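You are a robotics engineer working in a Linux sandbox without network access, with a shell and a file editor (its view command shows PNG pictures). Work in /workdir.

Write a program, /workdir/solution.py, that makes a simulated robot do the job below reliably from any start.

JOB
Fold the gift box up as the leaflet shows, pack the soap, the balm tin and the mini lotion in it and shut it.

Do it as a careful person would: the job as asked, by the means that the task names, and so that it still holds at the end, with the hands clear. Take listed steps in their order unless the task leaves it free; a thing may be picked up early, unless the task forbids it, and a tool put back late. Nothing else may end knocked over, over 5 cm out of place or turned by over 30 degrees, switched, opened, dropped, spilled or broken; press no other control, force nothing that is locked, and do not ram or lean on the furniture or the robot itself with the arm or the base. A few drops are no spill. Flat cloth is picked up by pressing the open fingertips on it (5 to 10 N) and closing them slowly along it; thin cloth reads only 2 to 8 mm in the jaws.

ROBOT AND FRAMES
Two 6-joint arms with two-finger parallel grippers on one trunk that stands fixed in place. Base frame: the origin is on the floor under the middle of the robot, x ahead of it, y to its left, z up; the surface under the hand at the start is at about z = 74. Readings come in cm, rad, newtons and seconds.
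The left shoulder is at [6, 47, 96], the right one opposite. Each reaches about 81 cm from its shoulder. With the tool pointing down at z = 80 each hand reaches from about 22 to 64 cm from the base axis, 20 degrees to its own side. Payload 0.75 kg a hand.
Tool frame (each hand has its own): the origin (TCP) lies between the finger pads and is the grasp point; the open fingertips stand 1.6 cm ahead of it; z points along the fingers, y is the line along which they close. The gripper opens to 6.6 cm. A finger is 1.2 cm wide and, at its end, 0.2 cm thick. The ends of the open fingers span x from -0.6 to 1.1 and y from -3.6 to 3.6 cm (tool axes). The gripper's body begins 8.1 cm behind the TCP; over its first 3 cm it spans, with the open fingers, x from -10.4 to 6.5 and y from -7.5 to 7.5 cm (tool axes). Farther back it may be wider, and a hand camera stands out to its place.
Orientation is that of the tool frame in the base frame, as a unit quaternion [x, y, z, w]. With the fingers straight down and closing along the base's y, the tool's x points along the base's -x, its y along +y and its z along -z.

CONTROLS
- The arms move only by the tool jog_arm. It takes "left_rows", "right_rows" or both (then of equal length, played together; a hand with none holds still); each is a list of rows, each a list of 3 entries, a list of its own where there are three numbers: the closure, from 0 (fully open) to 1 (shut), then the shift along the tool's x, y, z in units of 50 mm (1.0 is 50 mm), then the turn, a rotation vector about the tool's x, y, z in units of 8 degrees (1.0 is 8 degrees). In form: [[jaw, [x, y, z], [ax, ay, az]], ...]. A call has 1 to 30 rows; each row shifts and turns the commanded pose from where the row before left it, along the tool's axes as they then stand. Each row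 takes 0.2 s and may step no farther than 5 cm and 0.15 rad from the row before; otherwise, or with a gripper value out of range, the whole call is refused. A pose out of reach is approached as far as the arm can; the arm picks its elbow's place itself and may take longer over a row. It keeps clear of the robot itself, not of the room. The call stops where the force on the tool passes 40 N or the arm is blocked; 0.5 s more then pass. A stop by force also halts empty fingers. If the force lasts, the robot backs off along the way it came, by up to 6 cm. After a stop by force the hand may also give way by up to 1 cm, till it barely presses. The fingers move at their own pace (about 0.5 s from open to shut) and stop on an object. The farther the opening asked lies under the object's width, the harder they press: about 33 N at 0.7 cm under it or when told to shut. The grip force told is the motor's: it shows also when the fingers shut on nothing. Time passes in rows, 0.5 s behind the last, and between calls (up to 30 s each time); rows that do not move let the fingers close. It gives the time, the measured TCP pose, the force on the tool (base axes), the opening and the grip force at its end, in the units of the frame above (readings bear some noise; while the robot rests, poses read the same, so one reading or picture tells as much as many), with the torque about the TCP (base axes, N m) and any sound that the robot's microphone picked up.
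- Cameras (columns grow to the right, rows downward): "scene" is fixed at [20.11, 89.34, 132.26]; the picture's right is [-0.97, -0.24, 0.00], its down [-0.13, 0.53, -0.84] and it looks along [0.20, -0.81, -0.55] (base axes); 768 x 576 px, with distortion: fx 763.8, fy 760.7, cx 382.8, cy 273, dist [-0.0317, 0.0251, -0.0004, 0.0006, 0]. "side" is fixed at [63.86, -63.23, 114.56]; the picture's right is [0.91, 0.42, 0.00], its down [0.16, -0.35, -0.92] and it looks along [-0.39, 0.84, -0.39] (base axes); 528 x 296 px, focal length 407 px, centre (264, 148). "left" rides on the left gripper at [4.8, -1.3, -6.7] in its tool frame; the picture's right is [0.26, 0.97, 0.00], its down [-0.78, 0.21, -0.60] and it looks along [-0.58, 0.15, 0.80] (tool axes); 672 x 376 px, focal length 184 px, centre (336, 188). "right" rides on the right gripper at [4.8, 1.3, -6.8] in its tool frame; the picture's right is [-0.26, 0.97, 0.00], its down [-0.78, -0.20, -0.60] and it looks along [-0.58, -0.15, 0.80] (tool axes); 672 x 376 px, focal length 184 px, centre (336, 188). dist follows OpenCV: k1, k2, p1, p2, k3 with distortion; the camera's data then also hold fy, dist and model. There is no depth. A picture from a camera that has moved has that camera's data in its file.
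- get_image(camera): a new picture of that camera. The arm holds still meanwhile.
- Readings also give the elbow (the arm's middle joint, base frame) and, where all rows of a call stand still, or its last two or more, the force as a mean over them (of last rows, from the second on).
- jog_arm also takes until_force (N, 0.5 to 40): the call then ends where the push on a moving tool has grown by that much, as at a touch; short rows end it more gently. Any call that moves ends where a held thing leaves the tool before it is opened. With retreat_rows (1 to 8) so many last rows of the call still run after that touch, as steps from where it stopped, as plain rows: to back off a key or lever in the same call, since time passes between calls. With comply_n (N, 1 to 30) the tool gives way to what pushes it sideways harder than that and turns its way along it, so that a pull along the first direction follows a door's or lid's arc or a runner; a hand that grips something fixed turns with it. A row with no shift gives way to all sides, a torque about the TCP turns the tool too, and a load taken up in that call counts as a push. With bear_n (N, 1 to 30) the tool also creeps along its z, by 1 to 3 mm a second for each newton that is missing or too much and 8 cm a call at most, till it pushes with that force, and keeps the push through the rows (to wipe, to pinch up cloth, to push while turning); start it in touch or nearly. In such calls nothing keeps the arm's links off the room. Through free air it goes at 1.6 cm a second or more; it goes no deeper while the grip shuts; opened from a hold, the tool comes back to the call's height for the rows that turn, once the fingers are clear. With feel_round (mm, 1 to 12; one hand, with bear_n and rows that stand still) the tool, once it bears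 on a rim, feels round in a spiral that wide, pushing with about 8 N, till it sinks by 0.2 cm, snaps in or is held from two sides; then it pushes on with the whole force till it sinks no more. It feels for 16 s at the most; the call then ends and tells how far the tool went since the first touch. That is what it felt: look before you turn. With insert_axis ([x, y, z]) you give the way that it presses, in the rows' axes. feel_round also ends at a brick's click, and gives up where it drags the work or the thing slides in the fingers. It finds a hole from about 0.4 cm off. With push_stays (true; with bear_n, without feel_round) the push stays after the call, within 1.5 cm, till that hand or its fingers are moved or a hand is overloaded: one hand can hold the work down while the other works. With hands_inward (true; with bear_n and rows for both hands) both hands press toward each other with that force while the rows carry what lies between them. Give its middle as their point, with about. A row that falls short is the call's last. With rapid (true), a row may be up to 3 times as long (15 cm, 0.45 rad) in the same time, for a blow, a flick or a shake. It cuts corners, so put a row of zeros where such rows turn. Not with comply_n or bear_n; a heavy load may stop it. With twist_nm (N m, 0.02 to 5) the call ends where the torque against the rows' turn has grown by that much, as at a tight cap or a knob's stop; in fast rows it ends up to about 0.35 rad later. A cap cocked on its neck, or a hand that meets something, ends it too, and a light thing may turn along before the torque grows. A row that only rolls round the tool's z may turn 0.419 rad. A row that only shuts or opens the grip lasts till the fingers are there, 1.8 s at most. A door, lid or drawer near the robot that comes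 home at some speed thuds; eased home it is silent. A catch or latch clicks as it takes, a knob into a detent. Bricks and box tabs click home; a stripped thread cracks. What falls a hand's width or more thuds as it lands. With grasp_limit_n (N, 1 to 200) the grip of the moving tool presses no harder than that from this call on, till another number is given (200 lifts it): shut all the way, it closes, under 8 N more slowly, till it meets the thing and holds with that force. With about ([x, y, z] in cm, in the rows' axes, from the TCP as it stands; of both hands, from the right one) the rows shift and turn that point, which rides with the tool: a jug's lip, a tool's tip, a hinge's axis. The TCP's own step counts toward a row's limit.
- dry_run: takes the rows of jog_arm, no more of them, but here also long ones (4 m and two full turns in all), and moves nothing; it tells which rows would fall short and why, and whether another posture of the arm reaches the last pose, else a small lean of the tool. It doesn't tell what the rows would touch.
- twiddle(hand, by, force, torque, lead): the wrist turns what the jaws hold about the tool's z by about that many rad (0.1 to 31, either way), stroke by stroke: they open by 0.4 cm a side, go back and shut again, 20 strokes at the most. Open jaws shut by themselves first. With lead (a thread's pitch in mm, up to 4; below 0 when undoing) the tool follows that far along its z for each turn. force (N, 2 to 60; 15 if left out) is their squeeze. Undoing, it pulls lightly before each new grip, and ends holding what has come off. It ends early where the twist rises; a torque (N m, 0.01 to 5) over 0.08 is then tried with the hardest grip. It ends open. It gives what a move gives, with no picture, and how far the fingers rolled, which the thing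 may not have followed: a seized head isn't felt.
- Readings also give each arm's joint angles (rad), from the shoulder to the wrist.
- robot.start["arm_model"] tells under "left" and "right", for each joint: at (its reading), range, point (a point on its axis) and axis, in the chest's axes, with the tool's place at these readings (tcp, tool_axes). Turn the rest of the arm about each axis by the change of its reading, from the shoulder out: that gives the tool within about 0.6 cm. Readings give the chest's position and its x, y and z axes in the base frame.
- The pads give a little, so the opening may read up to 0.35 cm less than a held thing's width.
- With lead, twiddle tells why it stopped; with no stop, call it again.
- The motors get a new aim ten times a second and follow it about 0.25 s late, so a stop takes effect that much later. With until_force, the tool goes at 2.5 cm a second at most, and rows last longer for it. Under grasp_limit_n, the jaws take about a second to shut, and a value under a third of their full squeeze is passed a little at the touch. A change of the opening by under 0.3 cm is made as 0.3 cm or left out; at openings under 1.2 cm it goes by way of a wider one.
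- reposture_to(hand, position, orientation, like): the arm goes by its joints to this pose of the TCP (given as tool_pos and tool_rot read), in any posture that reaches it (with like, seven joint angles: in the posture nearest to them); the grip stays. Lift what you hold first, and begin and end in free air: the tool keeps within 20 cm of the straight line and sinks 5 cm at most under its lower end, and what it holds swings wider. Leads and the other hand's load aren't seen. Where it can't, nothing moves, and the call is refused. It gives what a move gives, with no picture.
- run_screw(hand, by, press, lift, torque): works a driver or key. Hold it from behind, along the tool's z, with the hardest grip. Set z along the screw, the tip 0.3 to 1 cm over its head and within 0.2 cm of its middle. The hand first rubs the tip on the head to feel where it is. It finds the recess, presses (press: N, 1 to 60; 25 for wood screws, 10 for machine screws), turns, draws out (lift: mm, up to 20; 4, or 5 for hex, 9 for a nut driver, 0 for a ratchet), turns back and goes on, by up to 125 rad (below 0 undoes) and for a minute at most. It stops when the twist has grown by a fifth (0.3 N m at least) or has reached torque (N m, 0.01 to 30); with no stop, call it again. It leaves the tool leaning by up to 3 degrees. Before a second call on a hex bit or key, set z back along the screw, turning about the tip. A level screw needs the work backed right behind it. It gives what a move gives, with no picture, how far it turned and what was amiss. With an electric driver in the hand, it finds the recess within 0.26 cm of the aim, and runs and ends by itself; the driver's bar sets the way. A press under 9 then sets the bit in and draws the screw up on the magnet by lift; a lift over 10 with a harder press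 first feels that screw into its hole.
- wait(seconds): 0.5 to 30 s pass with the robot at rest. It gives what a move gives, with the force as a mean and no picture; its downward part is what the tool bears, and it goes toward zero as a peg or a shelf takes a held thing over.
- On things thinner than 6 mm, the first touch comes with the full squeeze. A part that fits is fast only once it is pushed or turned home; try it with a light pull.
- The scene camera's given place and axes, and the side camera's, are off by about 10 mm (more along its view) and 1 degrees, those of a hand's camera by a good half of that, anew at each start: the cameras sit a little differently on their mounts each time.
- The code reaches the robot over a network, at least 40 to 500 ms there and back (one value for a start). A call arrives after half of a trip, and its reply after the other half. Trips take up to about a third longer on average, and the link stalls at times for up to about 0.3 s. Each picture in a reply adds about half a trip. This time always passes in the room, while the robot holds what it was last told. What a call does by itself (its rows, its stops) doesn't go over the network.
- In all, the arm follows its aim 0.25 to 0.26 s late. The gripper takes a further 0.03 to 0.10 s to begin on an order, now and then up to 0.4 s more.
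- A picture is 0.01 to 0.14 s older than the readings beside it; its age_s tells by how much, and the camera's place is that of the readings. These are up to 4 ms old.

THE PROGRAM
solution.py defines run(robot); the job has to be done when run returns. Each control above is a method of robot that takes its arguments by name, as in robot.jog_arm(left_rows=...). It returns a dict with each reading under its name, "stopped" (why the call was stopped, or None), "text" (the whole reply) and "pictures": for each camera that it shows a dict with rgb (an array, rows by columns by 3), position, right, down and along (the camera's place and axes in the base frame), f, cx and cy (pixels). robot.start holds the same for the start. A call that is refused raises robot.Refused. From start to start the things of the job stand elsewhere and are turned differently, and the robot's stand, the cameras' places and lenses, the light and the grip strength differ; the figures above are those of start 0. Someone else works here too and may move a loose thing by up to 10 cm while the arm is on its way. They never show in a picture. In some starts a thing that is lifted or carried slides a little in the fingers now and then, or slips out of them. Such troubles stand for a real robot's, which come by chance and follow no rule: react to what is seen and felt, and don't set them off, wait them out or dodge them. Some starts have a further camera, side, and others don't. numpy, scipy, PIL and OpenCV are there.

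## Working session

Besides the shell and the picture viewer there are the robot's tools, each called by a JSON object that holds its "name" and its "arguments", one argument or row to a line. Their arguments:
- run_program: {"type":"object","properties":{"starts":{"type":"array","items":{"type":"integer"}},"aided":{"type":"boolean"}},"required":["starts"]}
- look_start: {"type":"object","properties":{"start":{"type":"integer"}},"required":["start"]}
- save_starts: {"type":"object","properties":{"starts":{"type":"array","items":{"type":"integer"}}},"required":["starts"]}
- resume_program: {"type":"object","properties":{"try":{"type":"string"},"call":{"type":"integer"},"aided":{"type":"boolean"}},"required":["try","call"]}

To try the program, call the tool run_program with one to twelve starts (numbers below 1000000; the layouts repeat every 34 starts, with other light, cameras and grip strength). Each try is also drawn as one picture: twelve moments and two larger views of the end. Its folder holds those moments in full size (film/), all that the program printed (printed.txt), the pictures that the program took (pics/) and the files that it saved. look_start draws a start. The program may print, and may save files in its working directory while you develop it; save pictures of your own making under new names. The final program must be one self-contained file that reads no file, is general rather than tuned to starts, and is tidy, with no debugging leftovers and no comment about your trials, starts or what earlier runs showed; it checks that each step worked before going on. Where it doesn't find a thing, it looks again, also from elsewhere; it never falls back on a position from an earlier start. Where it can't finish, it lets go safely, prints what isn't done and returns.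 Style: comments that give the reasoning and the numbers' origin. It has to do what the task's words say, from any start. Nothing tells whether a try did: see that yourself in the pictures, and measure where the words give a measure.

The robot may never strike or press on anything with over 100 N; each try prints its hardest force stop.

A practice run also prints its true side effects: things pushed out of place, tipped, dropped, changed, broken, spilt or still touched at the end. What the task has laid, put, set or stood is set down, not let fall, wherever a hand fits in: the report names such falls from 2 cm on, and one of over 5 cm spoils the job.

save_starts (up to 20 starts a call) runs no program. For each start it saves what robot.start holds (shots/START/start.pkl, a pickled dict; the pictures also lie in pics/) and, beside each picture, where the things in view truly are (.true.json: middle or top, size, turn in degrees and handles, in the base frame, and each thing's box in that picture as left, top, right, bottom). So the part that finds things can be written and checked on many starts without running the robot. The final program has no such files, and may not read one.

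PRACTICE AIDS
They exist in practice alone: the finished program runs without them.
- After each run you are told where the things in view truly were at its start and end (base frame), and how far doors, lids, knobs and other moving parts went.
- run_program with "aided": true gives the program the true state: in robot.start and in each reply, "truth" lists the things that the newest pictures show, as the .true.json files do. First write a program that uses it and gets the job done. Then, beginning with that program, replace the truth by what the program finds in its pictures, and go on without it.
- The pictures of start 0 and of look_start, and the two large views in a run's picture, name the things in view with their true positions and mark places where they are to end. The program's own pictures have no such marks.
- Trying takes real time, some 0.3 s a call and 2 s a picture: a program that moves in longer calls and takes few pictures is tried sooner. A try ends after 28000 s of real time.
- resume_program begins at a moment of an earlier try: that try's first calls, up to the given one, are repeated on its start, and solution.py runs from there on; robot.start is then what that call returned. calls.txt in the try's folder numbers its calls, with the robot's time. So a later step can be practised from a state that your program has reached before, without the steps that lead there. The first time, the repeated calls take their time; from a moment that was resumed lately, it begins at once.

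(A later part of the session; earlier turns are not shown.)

```bash
cd /workdir; ls dev; cat dev/mk.sh; wc -l dev/*.py
```

```text
L
a4.py
a5.py
a6.py
a7.py
cal1.py
cal2.py
camfit.py
e1.py
e10.py
e11.py
e12.py
e13.py
e14.py
e15.py
e16.py
e17.py
e18.py
e19.py
e2.py
e3.py
e4.py
e5.py
e6.py
e7.py
e8.py
e9.py
geom.py
geom2.py
kin.py
leaf.py
lib0.py
lib1.py
lib2.py
lib3.py
maps.py
mk.sh
mock.py
p2.py
p3.py
p4.py
p5.py
prim.py
sim.py
t
vis.py
#!/bin/bash
# mk.sh exp.py : build solution.py from the dev library and an experiment
cd /workdir; python3 - "$@" <<'EOP'
import sys,re,base64,pickle,numpy as np
s=open('dev/lib3.py').read().replace('#KIN',open('dev/kin.py').read()).replace('#VIS',open('dev/vis.py').read())+''.join(open(f).read() for f in sys.argv[1:])
for p in re.findall(r"restore\('([^']+)'\)",s):
    s=s.replace("pickle.load(open(path,'rb'))","pickle.loads(__import__('base64').b64decode(%r))"%base64.b64encode(open(p,'rb').read()).decode())
open('solution.py','w').write(s)
EOP
    16 dev/a4.py
    21 dev/a5.py
    14 dev/a6.py
    19 dev/a7.py
    15 dev/cal1.py
    22 dev/cal2.py
    34 dev/camfit.py
    18 dev/e1.py
     9 dev/e10.py
     4 dev/e11.py
    17 dev/e12.py
     8 dev/e13.py
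    12 dev/e14.py
     9 dev/e15.py
     8 dev/e16.py
    20 dev/e17.py
    10 dev/e18.py
     8 dev/e19.py
    18 dev/e2.py
    15 dev/e3.py
    18 dev/e4.py
    28 dev/e5.py
    20 dev/e6.py
    19 dev/e7.py
    25 dev/e8.py
     8 dev/e9.py
    40 dev/geom.py
    31 dev/geom2.py
    27 dev/kin.py
    26 dev/leaf.py
    62 dev/lib0.py
    82 dev/lib1.py
   123 dev/lib2.py
   150 dev/lib3.py
    20 dev/maps.py
    64 dev/mock.py
    87 dev/p2.py
    87 dev/p3.py
    54 dev/p4.py
    69 dev/p5.py
    60 dev/prim.py
   133 dev/sim.py
   162 dev/vis.py
  1692 total
```

```bash
cd /workdir; cat dev/lib3.py
```

```text
import numpy as np, cv2, pickle, math
from scipy.spatial.transform import Rotation as Rot
np.set_printoptions(precision=2, suppress=True, linewidth=200)
V=lambda *a:np.array(a,float)
def unit(v):
    v=np.asarray(v,float); return v/np.linalg.norm(v)
def frame(z,x):
    z=unit(z); x=np.asarray(x,float); x=unit(x-z*(x@z)); return np.column_stack([x,np.cross(z,x),z])
def framey(z,y):
    z=unit(z); y=np.asarray(y,float); y=unit(y-z*(y@z)); return np.column_stack([np.cross(y,z),y,z])
def rz(deg): return Rz(math.radians(deg))
def rot(ax,deg): return cv2.Rodrigues(unit(ax)*math.radians(deg))[0]
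cosd=lambda a:math.cos(math.radians(a)); sind=lambda a:math.sin(math.radians(a))
EX,EY,EZ=np.eye(3)
_log=open('log.txt','w')
def log(*a): print(*a,file=_log,flush=True)
#KIN
#VIS
HALF=V(.0028,.013,.007,.0045,.003,.0055)
STIFF=V(88,250,220,50,80,15)
TIP=V(.25,0,1.6)
class Stuck(Exception): pass
def sag(q): return V(0,-.023-.028*(math.sin(q[1]+A1)-.6),-.0065,0,-.003,0)
def lean(lx,ly,x=None,y=None):
    z=-unit(V(math.tan(math.radians(lx)),math.tan(math.radians(ly)),1))
    return frame(z,x) if x is not None else framey(z,y)
def corner(R,side=None,w=6.6):
    x=.25+.6*np.clip(-R[2,0]*5,-1,1)
    return V(x,0 if side is None else np.sign(R[:,1]@side)*w/2,1.6)
class Arm:
    def __init__(s,h,rd,world):
        s.h=h; s.world=world; s.read(rd); s.bias=np.zeros(6); s.sync(); s.qc=s.q+sag(s.q); s.jaw=max(0,min(1,1-s.w/6.6)); s.rows=[]; s.P=TIP
    def errors(s): i=World.AT[s.h]; return s.world.x[i:i+6],s.world.x[i+6:i+9]
    def pose(s,q): dq,dp=s.errors(); p,R=fk(s.h,q+dq); return p+dp,R
    @property
    def goal(s): return s.pose(s.qd)
    @property
    def here(s): return s.pose(s.q)
    def sync(s): s.qd=s.q.copy(); s.qc=s.q.copy(); s.play=np.zeros(6); s.force=np.zeros(3)
    def rebase(s): s.qd=s.q.copy()
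    def read(s,rd): s.q=joints(s.h,rd); s.w=rd[s.h+'_gripper_width']; s.F=V(*rd[s.h+'_contact_force'])
    def solve(s,p,R):
        dq,dp=s.errors(); q=ik(s.h,p-dp,R)
        if q is None: raise Stuck(f'the {s.h} hand cannot reach {p}')
        return q-dq
    def aim(s,q):
        s.play=np.clip(s.play+(q-s.qd)/0.002,-1,1); s.qd=q; p,R,J=fk(s.h,q,True)
        qc=q+sag(q)+s.bias+HALF*s.play+J.T@np.r_[s.force/100,np.cross(R@s.P/100,s.force)]/STIFF
        p0,Ra=fk(s.h,s.qc); p1,Rb=fk(s.h,qc); s.qc=qc; w=Rot.from_matrix(Ra.T@Rb).as_rotvec()
        n=int(max(np.linalg.norm(p1-p0)/4.9,np.linalg.norm(w)/.148))+1
        for i in range(n): s.rows.append([float(s.jaw),((Ra@turn(w*i/n)).T@(p1-p0)/5/n).tolist(),(w/n/math.radians(8)).tolist()])
    def line(s,tip,R,P,jaw=None,force=(0,0,0),step=2.5,n=None):
        p0,Ra=s.goal; t0=p0+Ra@P; s.P=P; f0=s.force; f1=np.asarray(force,float); j0=s.jaw; j1=j0 if jaw is None else jaw
        w=Rot.from_matrix(Ra.T@R).as_rotvec()
        n=n or max(1,int(math.ceil(max(np.linalg.norm(tip-t0)/step,np.linalg.norm(w)/.13,np.linalg.norm(f1-f0)/5))))
        for i in range(1,n+1):
            u=i/n; Ri=Ra@turn(w*u); s.force=f0+(f1-f0)*u; s.jaw=j0+(j1-j0)*u
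            s.aim(s.solve(t0+(tip-t0)*u-Ri@P,Ri))
    def travel(s,tip,R,P,jaw=None):
        """by the joints, so that the wrist never winds up; the tip is kept on the straight line's height"""
        qa,qb=s.qd,s.solve(tip-R@P,R); p,Ra=s.goal; ta=p+Ra@P; s.P=P; s.force=np.zeros(3); s.jaw=s.jaw if jaw is None else jaw
        n=int(max(np.linalg.norm(tip-ta)/4,np.abs(qb-qa).max()/.14))+1
        for i in range(1,n+1):
            q=qa+(qb-qa)*i/n; p,Ri=s.pose(q); dz=ta[2]+(tip[2]-ta[2])*i/n-(p+Ri@P)[2]
            if dz>0: q[1]-=dz/np.linalg.norm((p-SH[s.h])[:2])
            s.aim(q)
    def learn(s):
        if np.linalg.norm(s.here[0]-s.goal[0])<3: s.bias+=(s.qd-s.q)*np.where(np.abs(s.play)>.9,1,.5)
SHORT=lambda n:'gw' if n=='far wing' else ''.join(w[0] for w in n.split())
class Bot:
    def __init__(s,robot):
        s.r=robot; s.last=robot.start if 'left_joint angles' in robot.start else {**robot.wait(seconds=.5),**robot.start}; s.W=World(s.last); s.L,s.R=[Arm(h,s.last,s.W) for h in ('left','right')]; s.T={}; s.upd(s.last); s.calls=0; s.adopt(); s.t0=None
    def upd(s,r):
        for t in r.get('truth',[]) or []: s.T[t['name'].replace('gift box ','').replace('right','far').replace('left','near').replace('lid wing','wing').replace('tuck ','').replace('lid flap','flap')]=t
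    def adopt(s): s.c,s.B=s.W.c,rz(s.W.yaw)
    def ang(s): return ' '.join(f"{SHORT(n)}={t['now']:.0f}" for n,t in sorted(s.T.items()) if 'now' in t and abs(t['now'])>2.5)
    def to(s,A,q,R=None,P=None,F=(0,0,0),**k):
        """queue a straight move of tool point P to q; all in the box frame"""
        A.line(s.c+s.B@np.asarray(q,float),A.goal[1] if R is None else s.B@R,A.P if P is None else P,force=s.B@np.asarray(F,float),**k)
    def at(s,A,P=None): p,R=A.goal; return (p+R@(A.P if P is None else P)-s.c)@s.B
    def now(s,A,P=None): p,R=A.here; return (p+R@(A.P if P is None else P)-s.c)@s.B
    def go(s,tag=None,learn=False,**kw):
        arms=[A for A in (s.L,s.R) if A.rows]
        if not arms: return
        n=max(len(A.rows) for A in arms)
        rows={A.h+'_rows':A.rows+[[A.jaw,[0,0,0],[0,0,0]]]*(n-len(A.rows)) for A in arms}
        for A in arms: A.rows=[]
        for i in range(0,n,30):
            s.last=s.r.jog_arm(**{k:r[i:i+30] for k,r in rows.items()},**kw); s.calls+=1
            odd=s.last['stopped'] or 'out of reach' in s.last['text']
            if odd: break
        s.upd(s.last)
        for A in (s.L,s.R): A.read(s.last)
        if tag is not None or odd: s.show(arms,tag)
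        for A in (s.L,s.R):
            if s.last['stopped'] and (A in arms or 'force' in s.last['stopped']) or A.h+' hand out of reach' in s.last['text']:
                A.sync()
                if 'left the tool' in s.last['text']: A.qc+=sag(A.q)+A.bias
            elif learn and not odd and A in arms: A.learn()
        return not odd
    def truth(s):
        if 'gift box' not in s.T: return ''
        b=s.T['gift box']; e=V(*b['centre'][:2],b['yaw'])-V(*s.c[:2],math.degrees(math.atan2(s.B[1,0],s.B[0,0])))
        if s.t0 is not None: e-=s.t0
        return ','.join(f'{x:.1f}' for x in e)+(f" T{b['tilt']}" if b['tilt'] else '')+' '+s.ang()
    def show(s,arms,tag):
        f=lambda v,d=1:','.join(f'{x:.{d}f}' for x in v); out=f"#{s.calls} {tag}"
        for a in arms: out+=f" {a.h[0]} {f(s.now(a))} e {f(s.now(a)-s.at(a))} F {f(a.F@s.B,0)}"+(f" w{a.w:.1f}" if .2<a.w<6.4 else '')
        snd=[l for l in s.last['text'].split('\n') if l and not l.startswith(('t:','left_','right_','chest','left joints','right joints','stops so'))]
        log(out,'|',s.truth(),str(snd)[:400] if snd else '')
    def see(s,name,reaches=(14,9,6,4,3,2),sweeps=()):
        r=s.r.get_image(camera=name); s.calls+=1; s.upd(r); W=s.W; cam=W.view(name,r)
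        for a in sweeps: W.sweep(cam,*a)
        n=W.fit(cam,reaches); s.adopt()
        if not W.tuning or not n: log(f"#{s.calls} see {name} n{n} {W.share:.2f}",' '.join(f'{SHORT(h)}={W.angle(h):.0f}' for h in HINGES if abs(W.angle(h))>2.5),'|',s.truth())
        pickle.dump((W.x,W.P,W.mount,W.tuning,[(A.bias,A.qd,A.qc,A.play,A.force,A.jaw,A.P) for A in(s.L,s.R)],s.t0,s.T),open(f'w{s.calls}.pkl','wb'))
        return n
    def up(s,A,z=9):
        q=s.at(A,TIP)
        if A.force.any(): s.to(A,q,P=TIP); s.to(A,q+EZ*.4,n=2)
        s.to(A,(q[0],q[1],max(z,q[2])),P=TIP)
    def over(s,A,q,R,P,jaw,z=9):
        s.up(A,z); a=s.at(A,TIP)
        if A is s.L and a[0]*q[0]<-9 and min(a[1],q[1])<4: A.travel(s.c+s.B@V(0,6,z),s.B@R,P,jaw)
        A.travel(s.c+s.B@V(q[0],q[1],max(z,q[2]+1.5)),s.B@R,P,jaw); s.to(A,(q[0],q[1],q[2]+1.5)); s.go(learn=True)
        s.to(A,q); s.go(learn=True)
    def toward(s,A,q,deg=None):
        d=SH[A.h]-s.c-s.B@V(*q); d[2]=0; D=np.linalg.norm(d); d=unit(d)@s.B
        deg=np.interp(D,[50,58,65,70,75],[0,15,28,40,50]) if deg is None else deg
        return frame(-EZ*cosd(deg)-d*sind(deg),d)
    def hold(s,A,x,y,R,F=16):
        s.over(A,(x,y,1.1),R,corner(R),1); s.to(A,(x,y,.27),F=(0,0,-F)); s.go('hold')
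    def park(s,A,z=12):
        s.up(A,z); A.travel(V(32,40 if A is s.L else -22,98),frame([0,0,-1],[-1,0,0]),TIP); s.go(learn=True)
    def survey(s):
        W=s.W; wide=(50,36,24,16,10,6,4,3,2)
        if not W.find_blank(W.view('scene',s.last)): raise Stuck('no blank')
        for h in('left','right'): W.fit(W.view(h,s.last),wide)
        s.adopt(); s.park(s.R)
        for A,poses in((s.L,[(40,20,90,0,0,180),(44,16,82,10,25,270),(32,14,84,-7,36,270),(34,20,81,0,30,180),(38,30,84,0,20,90),(48,18,84,-15,-10,20),(42,32,82,15,-10,90),(48,24,82,-20,0,180)]),
                       (s.R,[(36,0,90,0,-15,180),(40,8,82,-25,-30,200),(38,10,82,-15,-42,270),(42,6,86,-5,-40,270),(30,4,81,12,-25,270),(36,6,84,-15,-25,100),(40,4,84,-30,-10,180),(32,8,82,0,-35,180)])):
            for i,(x,y,z,lx,ly,hd) in enumerate(poses):
                A.travel(V(x,y,z),lean(lx,ly,x=rz(hd)@EX),TIP,0); s.go(learn=True); s.see(A.h,wide if i<3 else wide[3:])
            s.park(A)
        s.see('scene'); W.tuning=False
        if 'gift box' in s.T: b=s.T['gift box']; s.t0=V(*b['centre'][:2],0)-V(*s.c[:2],0)
        log('cal',np.degrees(W.x[:6]).round(1),W.x[6:12],np.degrees(W.x[15:21]).round(1),W.x[21:27],s.t0)
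    def restore(s,path):
        W=s.W; W.x,W.P,W.mount,W.tuning,arms,s.t0,T=pickle.load(open(path,'rb')); s.T={**T,**s.T}; s.adopt(); s.calls=int(path.split('/w')[-1][:-4])
        for A,a in zip((s.L,s.R),arms): A.bias,A.qd,A.qc,A.play,A.force,A.jaw,A.P=a
```

```bash
cd /workdir; cat dev/p5.py; echo ------; cat dev/e18.py; echo -----; cat dev/e19.py
```

```text
def wall_arc(b,A,o,u):
    """moves on a circle about the hinge through o: angle, radius, push toward the hinge, push round it"""
    def arc(a,r,fr,fn,**k): b.to(A,o+u*r*cosd(a)+EZ*(r*sind(a)+.14*(1-cosd(a))),F=u*(-fr*cosd(a)-fn*sind(a))+EZ*(-fr*sind(a)+fn*cosd(a)),**k)
    return arc
class Job(Bot):
    def drag(s,x,y,yaw,F=7):
        pts={s.L:V(0,12,.27),s.R:min([V(-11,-9,.27),V(-6,-14.5,.27)],key=lambda q:np.linalg.norm(s.c+s.B@q-SH['right']))}
        for A,q in pts.items():
            R=s.toward(A,q); s.over(A,q+EZ*.8,R,corner(R),1)
        for A,q in pts.items(): s.to(A,q,F=(0,0,-F))
        s.go('press')
        c0,y0=s.c.copy(),s.W.yaw; c1=V(x,y,TABLE); n=int(max(np.linalg.norm(c1-c0),abs(yaw-y0)/5))+1
        for i in range(1,n+1):
            s.c=c0+(c1-c0)*i/n; s.B=rz(y0+(yaw-y0)*i/n)
            for A,q in pts.items(): s.to(A,q,s.toward(A,q),F=(0,0,-F),n=1)
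        s.go('drag')
        for A,q in pts.items(): s.to(A,q+EZ*2)
        s.up(s.L,10); s.go('off'); s.W.moved(2,8,c1,yaw); s.see('left',(30,20,12,8,5,3,2))
    def check(s,cam,cm=.5,deg=2,**folds):
        s.W.moved(cm,deg); sweeps=[]
        for n,(a,spread,*span) in folds.items():
            n=n.replace('_',' '); s.W.fold(n,a,spread)
            if span: sweeps.append((n,np.arange(span[0],span[1]+1,spread)))
        return s.see(cam,(14,9,6,4,3,2),sweeps)
    def butt(s,A,R,o,u,L,F):
        q=o+u*(L+.45); s.over(A,q+EZ*.7,R,corner(R,u),0,z=2.5 if np.linalg.norm(s.at(A)-q)<8 else 9)
        s.to(A,q-EZ*.15,F=-EZ*2); s.go()
        for extra in(1.2,.8,.8):
            gap=(s.now(A)-o)@u-L
            if gap<-.03 and extra<1: break
            q=s.at(A); q[2]=max(q[2],s.now(A)[2]-.05)
            s.to(A,q,F=-u*F-EZ*3,jaw=1-max(2.5,A.w-2*max(gap,0)-extra)/6.6,n=4); s.go(); A.P=corner(R,u,A.w); s.show([A],'butt')
        A.rebase(); h=s.now(A)-u*L
        return h,wall_arc(s,A,h,u)
    def brace(s,A,F):
        s.to(A,s.at(A),F=V(F[0],F[1],(A.force)[2]),n=3)
    def nudge(s,A,R,o,u,L,top,F=11,fn=1.2):
        h,arc=s.butt(A,R,o,u,L,5); rise=0; other=s.L if A is s.R else s.R; s.brace(other,u*F*.5); arc(0,L,F*.7,-3,n=1)
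        while rise<L*math.radians(top)-.01:
            rise=min(rise+.1+.4*min(rise,.8),L*math.radians(top)); arc(math.degrees(rise/L),L,F*min(1,.7+rise*.3),min(fn*(1+rise/3),rise*10-2),n=1)
        s.go('lift'); held=np.linalg.norm(s.now(A)-h)>L-.8; rest=max(3,.55*top-4)
        s.brace(other,(0,0)); arc(rest,L,F*.4,0,n=4); arc(rest,L+.9,0,0,jaw=0,P=corner(R,u),n=3); s.go('free')
        return held
    def side(s,name,R,y1,y2):
        sg=1 if name=='far_side' else -1; L=4.76; need=lambda a:.355*(.45*a+14); A=s.L; u=EX*sg; top=24
        for i in range(8):
            held=s.nudge(A,R,V(sg*8.65,y1,0),u,L,top); s.check('left',**{name:(4,3)})
            if not held: top=max(14,top-5); continue
            if top<17: top+=10; continue
            arc=wall_arc(s,A,V(sg*8.65,y2,0),u)
            arc(0,L+.9,0,0); s.go(); arc(0,L-.5,2,0)
            for a,r in((10,4.3),(20,4.1),(30,3.9),(40,3.7),(55,3.6),(68,3.6)): arc(a,r,3*(a<35),need(a)/4.5)
            s.go('scoop'); s.check('left',**{name:(65,8,0,80)})
            if s.W.angle(name.replace('_',' '))>45: break
            s.up(A,7); arc(45,9,0,0)
        arc=wall_arc(s,A,V(sg*8.65,y2,0),u)
        arc(80,3.6,0,need(80)/4,jaw=.55,P=corner(R,u,3),n=3)
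        for a in range(92,141,12): arc(a,3.7,0,need(a)/3.8)
        s.go('over')
        for a in range(125,60,-15): arc(a,4,0,max(0,(a-70)/10))
        arc(62,6.4,0,0); s.up(A,9); s.go('rest'); s.check('left',**{name:(69,8)})
    def ear(s,A,sg,e,R):
        z=2.4; M=V(sg,e,1); inner=V(.25,-np.sign(R[0,1])*sg*3,1.6)
        s.over(A,M*V(12.8,11,z),R,TIP,1)
        for x,y,fx,fy in((10.4,11,-.5,0),(8.6,10.6,-1,-.5),(7.2,9.7,-1,-1.5),(6.3,8.5,0,-2.5)): s.to(A,M*V(x,y,z),F=M*V(fx,fy,0),step=1.2)
        s.to(A,M*V(5.7,8.2,z),P=inner,jaw=1-6/6.6,F=M*V(0,-2,0),n=8); s.go('ear80')
        s.to(A,M*V(5.6,5.5,z),F=M*V(.7,-2.5,0),step=1.5); s.to(A,M*V(5.9,3.4,z),F=M*V(1,-1.5,0),step=1.5); s.go('ear120')
        s.to(A,M*V(9,3.2,z),P=TIP,jaw=1-1.35/6.6,n=6); s.go('pinch')
        s.to(A,M*V(8.6,5.6,z),jaw=0,n=5); s.to(A,M*V(8.6,8.4,z+.5)); s.to(A,M*V(8.6,9,8.5)); s.go('rest')
------
def run(robot):
    b=Job(robot); L,R=b.L,b.R; b.survey(); b.drag(40,21,5)
    b.hold(R,-1,-6,lean(-20,-42,x=-EY),22); b.check('left')
    b.side('far_side',lean(12,25,x=-EY),-2,1,32)
    L.travel(b.c+b.B@V(-13.5,9,7),b.B@lean(-9,36,x=-EY),TIP,0)
    b.side('near_side',lean(-9,36,x=-EY),-1,2,32)
    b.hold(R,0,-14,lean(-5,-42,x=-EY),22); b.check('left')
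    for sg,e,lx,ly in((-1,1,-10,0),(1,1,15,10),(1,-1,5,15),(-1,-1,-5,14)):
        b.ear(L,sg,e,lean(lx,ly,x=-EY)); n='far' if sg>0 else 'near'; b.check('left',**{n+'_side':(67,6),n+('_back' if e>0 else '_front')+'_ear':(88,8,0,100)})
    b.check('scene')
-----
def run(robot):
    b=Job(robot); L,R=b.L,b.R; b.restore('runs/028_start33/w69.pkl')
    L.travel(b.c+b.B@V(-13.5,9,7),b.B@lean(-9,36,x=-EY),TIP,0)
    b.side('near_side',lean(-9,36,x=-EY),-4.5,2)
    b.hold(R,0,-14,lean(-5,-42,x=-EY),22); b.check('left')
    for sg,e,lx,ly in((-1,1,-10,0),(1,1,15,10),(1,-1,-5,18),(-1,-1,-5,14)):
        b.ear(L,sg,e,lean(lx,ly,x=-EY)); n='far' if sg>0 else 'near'; b.check('left',**{n+'_side':(67,6),n+('_back' if e>0 else '_front')+'_ear':(88,8,0,100)})
    b.check('scene')
```

```bash
cd /workdir; cat dev/vis.py; cat dev/kin.py
```

```text
CARD=.27; TABLE=74.
def mirrored(p): return p+[(-x,y) for x,y in p[::-1]]
PANELS={'base':(None,None,None,mirrored([(8.65,-6.9),(8.65,6.9)]))}
for _n,_g in(('far',1),('near',-1)):
    _m=lambda p:[(_g*x,y) for x,y in p]
    PANELS[_n+' side']=('base',(_g*8.65,0),(0,-_g),_m([(8.65,-6.57),(13.41,-6.57),(13.41,6.57),(8.65,6.57)]))
    PANELS[_n+' front ear']=(_n+' side',(0,-6.57),(-1,0),_m([(8.88,-6.57),(13.2,-6.57),(13.2,-10.7),(12.25,-12.45),(8.88,-12.45)]))
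    PANELS[_n+' back ear']=(_n+' side',(0,6.57),(1,0),_m([(8.88,6.57),(13.2,6.57),(13.2,10.2),(12.2,12.05),(8.88,12.05)]))
PANELS['front wall']=('base',(0,-6.9),(-1,0),mirrored([(8.6,-6.9),(8.6,-11.72)]))
PANELS['wall top']=('front wall',(0,-11.72),(-1,0),mirrored([(8.4,-11.72),(8.4,-12.4)]))
PANELS['inner wall']=('wall top',(0,-12.4),(-1,0),mirrored([(8.35,-12.4),(8.05,-16.9)]))
PANELS['back wall']=('base',(0,6.9),(1,0),mirrored([(8.5,6.9),(8.5,11.71)]))
PANELS['lid']=('back wall',(0,11.71),(1,0),mirrored([(8.2,11.71),(8.2,24.5)]))
for _n,_g in(('far',1),('near',-1)):
    PANELS[_n+' wing']=('lid',(_g*8.17,0),(0,-_g),[(_g*x,y) for x,y in[(8.17,12.36),(9.3,12.7),(10.2,13.55),(11.17,14.88),(12.1,16.7),(12.1,22.27),(8.17,23.65)]])
PANELS['flap']=('lid',(0,24.5),(1,0),mirrored([(7.66,24.5),(6.46,28.34)]))
def project(cam,P):
    d=(P-cam['p'])@cam['R']; z=np.maximum(d[...,2],.3); x,y=d[...,0]/z,d[...,1]/z
    if 'dist' in cam:
        k1,k2,p1,p2,k3=cam['dist']; r=np.minimum(x*x+y*y,1); g=1+k1*r+k2*r*r+k3*r**3
        x,y=x*g+2*p1*x*y+p2*(r+2*x*x),y*g+p1*(r+2*y*y)+2*p2*x*y
    return np.stack([cam['cx']+cam['f']*x,cam['cy']+cam.get('fy',cam['f'])*y],-1)
def camera(pic):
    cam=dict(pic); cam['p']=V(*pic['position']); u,_,v=np.linalg.svd(np.column_stack([pic['right'],pic['down'],pic['along']])); cam['R']=u@v
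    return cam
HINGES=[n for n in PANELS if n!='base']
def chain(n): return [] if n=='base' else chain(PANELS[n][0])+[n]
def _rim():
    rows=[]
    for k,(n,(_,_,_,poly)) in enumerate(PANELS.items()):
        poly=np.array(poly,float); mid=poly.mean(0)
        for a,b in zip(poly,np.roll(poly,-1,0)):
            L=np.linalg.norm(b-a); t=(b-a)/L; out=V(t[1],-t[0]); out*=np.sign(out@(a-mid))
            m=int(L/.45)
            rows+=[[k,*(a+(b-a)*(i+.5)/m),0,*t,0,*out,0] for i in range(m)]
    rows=np.array(rows); return rows[:,0].astype(int),rows[:,1:4],rows[:,4:7],rows[:,7:10]
OWNER,RIM,ALONG,OUT=_rim()
MOVES=np.array([[h in chain(n) for h in HINGES] for n in PANELS])
def unfold(c,B,angles):
    """each panel's rotation and shift from the flat blank's mid-plane into the base frame"""
    T={'base':(B,c+B[:,2]*CARD/2)}
    for n,a in zip(HINGES,angles):
        parent,o,axis,_=PANELS[n]; R,t=T[parent]; o=V(*o,0); Q=rot(V(*axis,0),a); T[n]=(R@Q,t+R@(o-Q@o))
    return T
def solids(T):
    return [np.array([(x,y,z) for x,y in PANELS[n][3] for z in(-CARD/2,CARD/2)])@R.T+t for n,(R,t) in T.items()]
def prepare(cam):
    im=cam['rgb'].astype(np.float32); r,g,b=im[...,0],im[...,1],im[...,2]
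    cam['chan']=np.dstack([r-g,(r-g)/(r+g+b+12),g]); return cam
def silhouette(cam,T):
    mask=np.zeros(cam['rgb'].shape[:2],np.uint8)
    for P in solids(T):
        if ((P-cam['p'])@cam['R'][:,2]).min()<1:
            hull=P[::2]; dense=np.concatenate([np.linspace(a,b,12) for a,b in zip(hull,np.roll(hull,-1,0))]); P=dense[(dense-cam['p'])@cam['R'][:,2]>1]
            if len(P)<3: continue
        cv2.fillConvexPoly(mask,cv2.convexHull((project(cam,P).clip(-8e3,8e3)*4).astype(np.int32)),1,shift=2)
    return mask
def edges(cam,T,reach):
    Rs=np.array([R for R,_ in T.values()])[OWNER]; ts=np.array([t for _,t in T.values()])[OWNER]
    turn=lambda v:np.einsum('nij,nj->ni',Rs,v)
    P=turn(RIM)+ts; uv=project(cam,P); t=project(cam,P+.05*turn(ALONG))-uv
    n=t[:,::-1]*V(1,-1); n/=np.linalg.norm(n,axis=1,keepdims=True)+1e-9
    n*=np.sign(((project(cam,P+.05*turn(OUT))-uv)*n).sum(1))[:,None]
    face=Rs[:,:,2]*CARD/2; P=P+face*np.sign(((project(cam,P+face)-uv)*n).sum(1))[:,None]; uv=project(cam,P)
    mask=silhouette(cam,T); H,W=mask.shape
    ok=((P-cam['p'])@cam['R'][:,2]>3)&(uv.min(1)>4)&(uv[:,0]<W-5)&(uv[:,1]<H-5)
    for d in(2.2,4,max(4,reach*.6)):
        q=np.rint(uv+n*d).astype(int); ok&=mask[q[:,1].clip(0,H-1),q[:,0].clip(0,W-1)]==0
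    i=np.flatnonzero(ok)
    if not len(i): return i,P[i],uv[i],n[i],np.zeros(0),np.zeros(0,bool)
    P,uv,n=P[i],uv[i],n[i]; s=np.arange(-reach-3,reach+3.1)
    q=(uv[:,None]+s[None,:,None]*n[:,None]).astype(np.float32); prof=cv2.remap(cam['chan'],q[...,0],q[...,1],cv2.INTER_LINEAR,borderMode=cv2.BORDER_REPLICATE)
    lin,red,green=prof[...,0],prof[...,1],prof[...,2]
    good=(red[:,:-6]>.2)&(red[:,6:]<.12)&(green[:,6:]>45)&(red[:,5:-1]<.14)
    drop=(lin[:,2:-4]-lin[:,4:-2])*good*np.exp(-.5*(s[3:-3]/reach)**2)
    k=drop.argmax(1); r=np.arange(len(i)); found=drop[r,k]>6
    win=lin[r[:,None],k[:,None]+np.arange(7)]; fall=np.maximum(win[:,:-1]-win[:,1:],0)
    off=s[k+3]+(fall*np.arange(-2.5,3)).sum(1)/(fall.sum(1)+1e-6)
    return i,P,uv,n,off,found
def slopes(cam,P,n):
    """pixels along n per cm of each point's motion"""
    uv=project(cam,P); return np.stack([((project(cam,P+.01*e)-uv)*n).sum(1)/.01 for e in np.eye(3)],1)
def turn(w): return Rot.from_rotvec(w).as_matrix()
class World:
    """state: per arm 6 joint offsets, 3 shift, 6 mount; scene camera 6; box 6; hinges 14; the picture's own 6"""
    AT={'left':0,'right':15,'scene':30}; BOX=36; FOLD=42; OWN=56
    def __init__(s,start):
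        arm=np.r_[np.radians([1.5,1.2,1.5,3.5,2,2.5]),.25,.25,.4,[.45]*3,[.009]*3]
        s.x=np.zeros(62); s.x[s.BOX+2]=TABLE
        s.P=np.diag(np.r_[arm,arm,[1.2]*3,[.015]*3,3,3,.02,.001,.001,.1,[.1]*14,[1]*6]**2); s.mount={}; s.tuning=True
        for h in{'left','right'}&set(start.get('pictures',())):
            cam=camera(start['pictures'][h]); p,R=fk(h,joints(h,start)); s.mount[h]=((cam['p']-p)@R,R.T@cam['R'])
    @property
    def c(s): return s.x[s.BOX:s.BOX+3].copy()
    @property
    def yaw(s): return math.degrees(s.x[s.BOX+5])
    def angle(s,n): return s.x[s.FOLD+HINGES.index(n)]
    def expect(s,i,value,spread):
        if value is not None: s.x[i]=value
        s.P[i,:]=0; s.P[:,i]=0; s.P[i,i]=spread**2
    def fold(s,n,value,spread): s.expect(s.FOLD+HINGES.index(n),value,spread)
    def moved(s,cm,deg,c=None,yaw=None):
        for k in(0,1): s.expect(s.BOX+k,None if c is None else c[k],cm)
        s.expect(s.BOX+5,None if yaw is None else math.radians(yaw),math.radians(deg))
    def frames(s,x=None):
        x=s.x if x is None else x; b=x[s.BOX:s.FOLD]
        return unfold(b[:3],turn(V(b[3],b[4],0))@Rz(b[5]),x[s.FOLD:s.OWN])
    def place(s,cam,x):
        """the camera where the state puts it, and how its place and turn depend on the state"""
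        h=cam['name']; i=s.AT[h]; A=np.zeros((6,len(x))); A[:,s.OWN:]=np.eye(6)
        if h=='scene':
            p,R=cam['p0']+x[i:i+3],turn(x[i+3:i+6])@cam['R0']; A[:,i:i+6]=np.eye(6)
        else:
            t,Q,J=fk(h,cam['q']+x[i:i+6],True); m,M=s.mount[h]; r=Q@(m+x[i+9:i+12]); p,R=t+x[i+6:i+9]+r,Q@turn(x[i+12:i+15])@M
            J[:3]+=np.cross(J[3:].T,r).T; A[:,i:i+6]=J; A[:3,i+6:i+9]=np.eye(3); A[:3,i+9:i+12]=Q; A[3:,i+12:i+15]=Q
        return dict(cam,p=p+x[s.OWN:s.OWN+3],R=turn(x[s.OWN+3:])@R),A
    def view(s,name,reply):
        cam=prepare(camera(reply['pictures'][name])); cam.update(name=name,p0=cam['p'],R0=cam['R'])
        if name!='scene': m,M=s.mount[name]; R=cam['R']@M.T; cam['q']=ik(name,cam['p']-R@m,R)
        s.x[s.OWN:]=0
        return s.place(cam,s.x)[0]
    def fit(s,cam,reaches=(14,9,6,4,3,2)):
        own=V(.07,.07,.07,.002,.002,.002)*(.3 if cam['name']=='scene' else 1)
        for k in range(6): s.expect(s.OWN+k,0,own[k])
        free=np.arange(0 if s.tuning else s.BOX,len(s.x)); x=s.x.copy(); W=np.linalg.inv(s.P[np.ix_(free,free)])
        for reach in reaches:
            cam,A=s.place(cam,x); T=s.frames(x); i,P,uv,n,off,ok=edges(cam,T,reach)
            if ok.sum()<20: return 0
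            tried=len(i); i,P,n,off=i[ok],P[ok],n[ok],off[ok]; G=slopes(cam,P,n)
            J=-np.c_[G,np.cross(P-cam['p'],G)]@A; J[:,s.BOX:s.FOLD]=np.c_[G,np.cross(P-x[s.BOX:s.BOX+3],G)]
            for k,h in enumerate(HINGES):
                R,t=T[h]; _,o,axis,_=PANELS[h]
                J[:,s.FOLD+k]=MOVES[OWNER[i],k]*(np.cross(P-t-R@V(*o,0),G)@R@V(*axis,0))*math.pi/180
            J=J[:,free]; d=np.zeros(len(free)); noise=max(.5,reach/4)
            for _ in range(5):
                w=1/(1+((off-J@d)/noise/1.5)**2)/(2*noise)**2; H=J.T@(J*w[:,None])+W; d=np.linalg.solve(H,J.T@(w*off)-W@(x-s.x)[free])
            x[free]+=d
        good=np.abs(off-J@d)<1; s.seen=np.bincount(OWNER[i[good]],minlength=len(PANELS)); s.share=good.sum()/len(good); s.tried=tried
        s.cam=s.place(cam,x)[0]
        if good.sum()<20 or s.share<.7: return 0
        s.x=x; s.P[np.ix_(free,free)]=np.linalg.inv(H)
        return good.sum()
    def misfit(s,cam,x):
        """red outside the card's outline plus table inside it, in pixels"""
        mask=silhouette(cam,s.frames(x))>0; red,green=cam['chan'][...,1],cam['chan'][...,2]
        return np.count_nonzero(np.where(mask,(red<.12)&(green>45),red>.2))
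    def sweep(s,cam,name,angles):
        k=s.FOLD+HINGES.index(name); x=s.x.copy(); cost=[]
        for x[k] in angles: cost.append(s.misfit(cam,x)+abs(x[k]-s.x[k])*.5)
        s.x[k]=angles[int(np.argmin(cost))]
    def find_blank(s,cam):
        """the blank's outline, slid and turned over a map of the red on the table"""
        step=.5; xs,ys=np.arange(0,90,step),np.arange(-35,75,step); G=np.stack([*np.meshgrid(xs,ys),np.full((len(ys),len(xs)),TABLE+CARD)],-1)
        uv=project(cam,G).astype(np.float32); chan=cv2.remap(cam['chan'],uv[...,0],uv[...,1],cv2.INTER_LINEAR)
        vote=(chan[...,1]>.2).astype(np.float32)-((chan[...,1]<.12)&(chan[...,2]>45)); best=(0,)
        for yaw in range(-180,180,3):
            shape=np.zeros((131,131),np.uint8)
            for *_,poly in PANELS.values(): cv2.fillConvexPoly(shape,np.rint((np.array(poly)@rz(yaw)[:2,:2].T/step+65)*8).astype(np.int32),1,shift=3)
            score=cv2.filter2D(vote,-1,2.*shape-cv2.dilate(shape,np.ones((7,7))),borderType=cv2.BORDER_CONSTANT)/shape.sum(); k=np.unravel_index(score.argmax(),score.shape)
            if score[k]>best[0]: best=(score[k],G[k],yaw)
        if best[0]<.4: return False
        s.moved(3,6,best[1],best[2]); return s.fit(cam,(30,20,12,8,5,3,2))>80
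L1=math.hypot(30,6); A1=math.atan2(6,30); L2=30.0; L3=19.98
SH={'left':V(6,47,96),'right':V(6,-47,96)}
SG={'left':V(-1,1,1,-1,1,-1),'right':V(1,1,1,1,1,1)}
R0=np.array([[0,0,1],[0,1,0],[-1,0,0.]])
def Rx(a): c,s=math.cos(a),math.sin(a); return np.array([[1,0,0],[0,c,-s],[0,s,c]])
def Ry(a): c,s=math.cos(a),math.sin(a); return np.array([[c,0,s],[0,1,0],[-s,0,c]])
def Rz(a): c,s=math.cos(a),math.sin(a); return np.array([[c,-s,0],[s,c,0],[0,0,1]])
def fk(h,q,jac=False):
    A=Rz(q[0]); el=SH[h]+A@V(L1*math.sin(q[1]+A1),0,L1*math.cos(q[1]+A1))
    F=A@Ry(q[1]+q[2]-math.pi/2); w=el+L2*F[:,0]; G=F@Rx(q[3]); H=G@Ry(q[4]); R=H@Rx(q[5])@R0; p=w+L3*R[:,2]
    if not jac: return p,R
    ax=[V(0,0,1),A[:,1],A[:,1],F[:,0],G[:,1],H[:,0]]; pt=[SH[h],SH[h],el,w,w,w]
    return p,R,np.array([np.r_[np.cross(a,p-o),a] for a,o in zip(ax,pt)]).T
def ik(h,p,R,like=None):
    w=p-L3*R[:,2]-SH[h]; r=math.hypot(w[0],w[1]); d=math.hypot(r,w[2])
    if d>L1+L2-1e-3: return None
    q0=math.atan2(w[1],w[0]); q1=math.atan2(r,w[2])-math.acos((L1*L1+d*d-L2*L2)/(2*L1*d))-A1
    q2=math.pi-math.acos((L1*L1+L2*L2-d*d)/(2*L1*L2))+A1
    M=(Rz(q0)@Ry(q1+q2-math.pi/2)).T@R@R0.T
    q4=math.acos(np.clip(M[0,0],-1,1)); q3=math.atan2(M[1,0],-M[2,0]); q5=math.atan2(M[0,1],M[0,2])
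    q=V(q0,q1,q2,q3,q4,q5)
    if like is not None:
        wr=lambda a:(a+math.pi)%(2*math.pi)-math.pi
        alt=V(q0,q1,q2,wr(q3+math.pi),-q4,wr(q5+math.pi))
        if np.abs(alt-like).sum()<np.abs(q-like).sum(): q=alt
    return q
def joints(h,rd): return V(*rd[h+'_joint angles'])[[0,1,3,4,5,6]]*SG[h]
```

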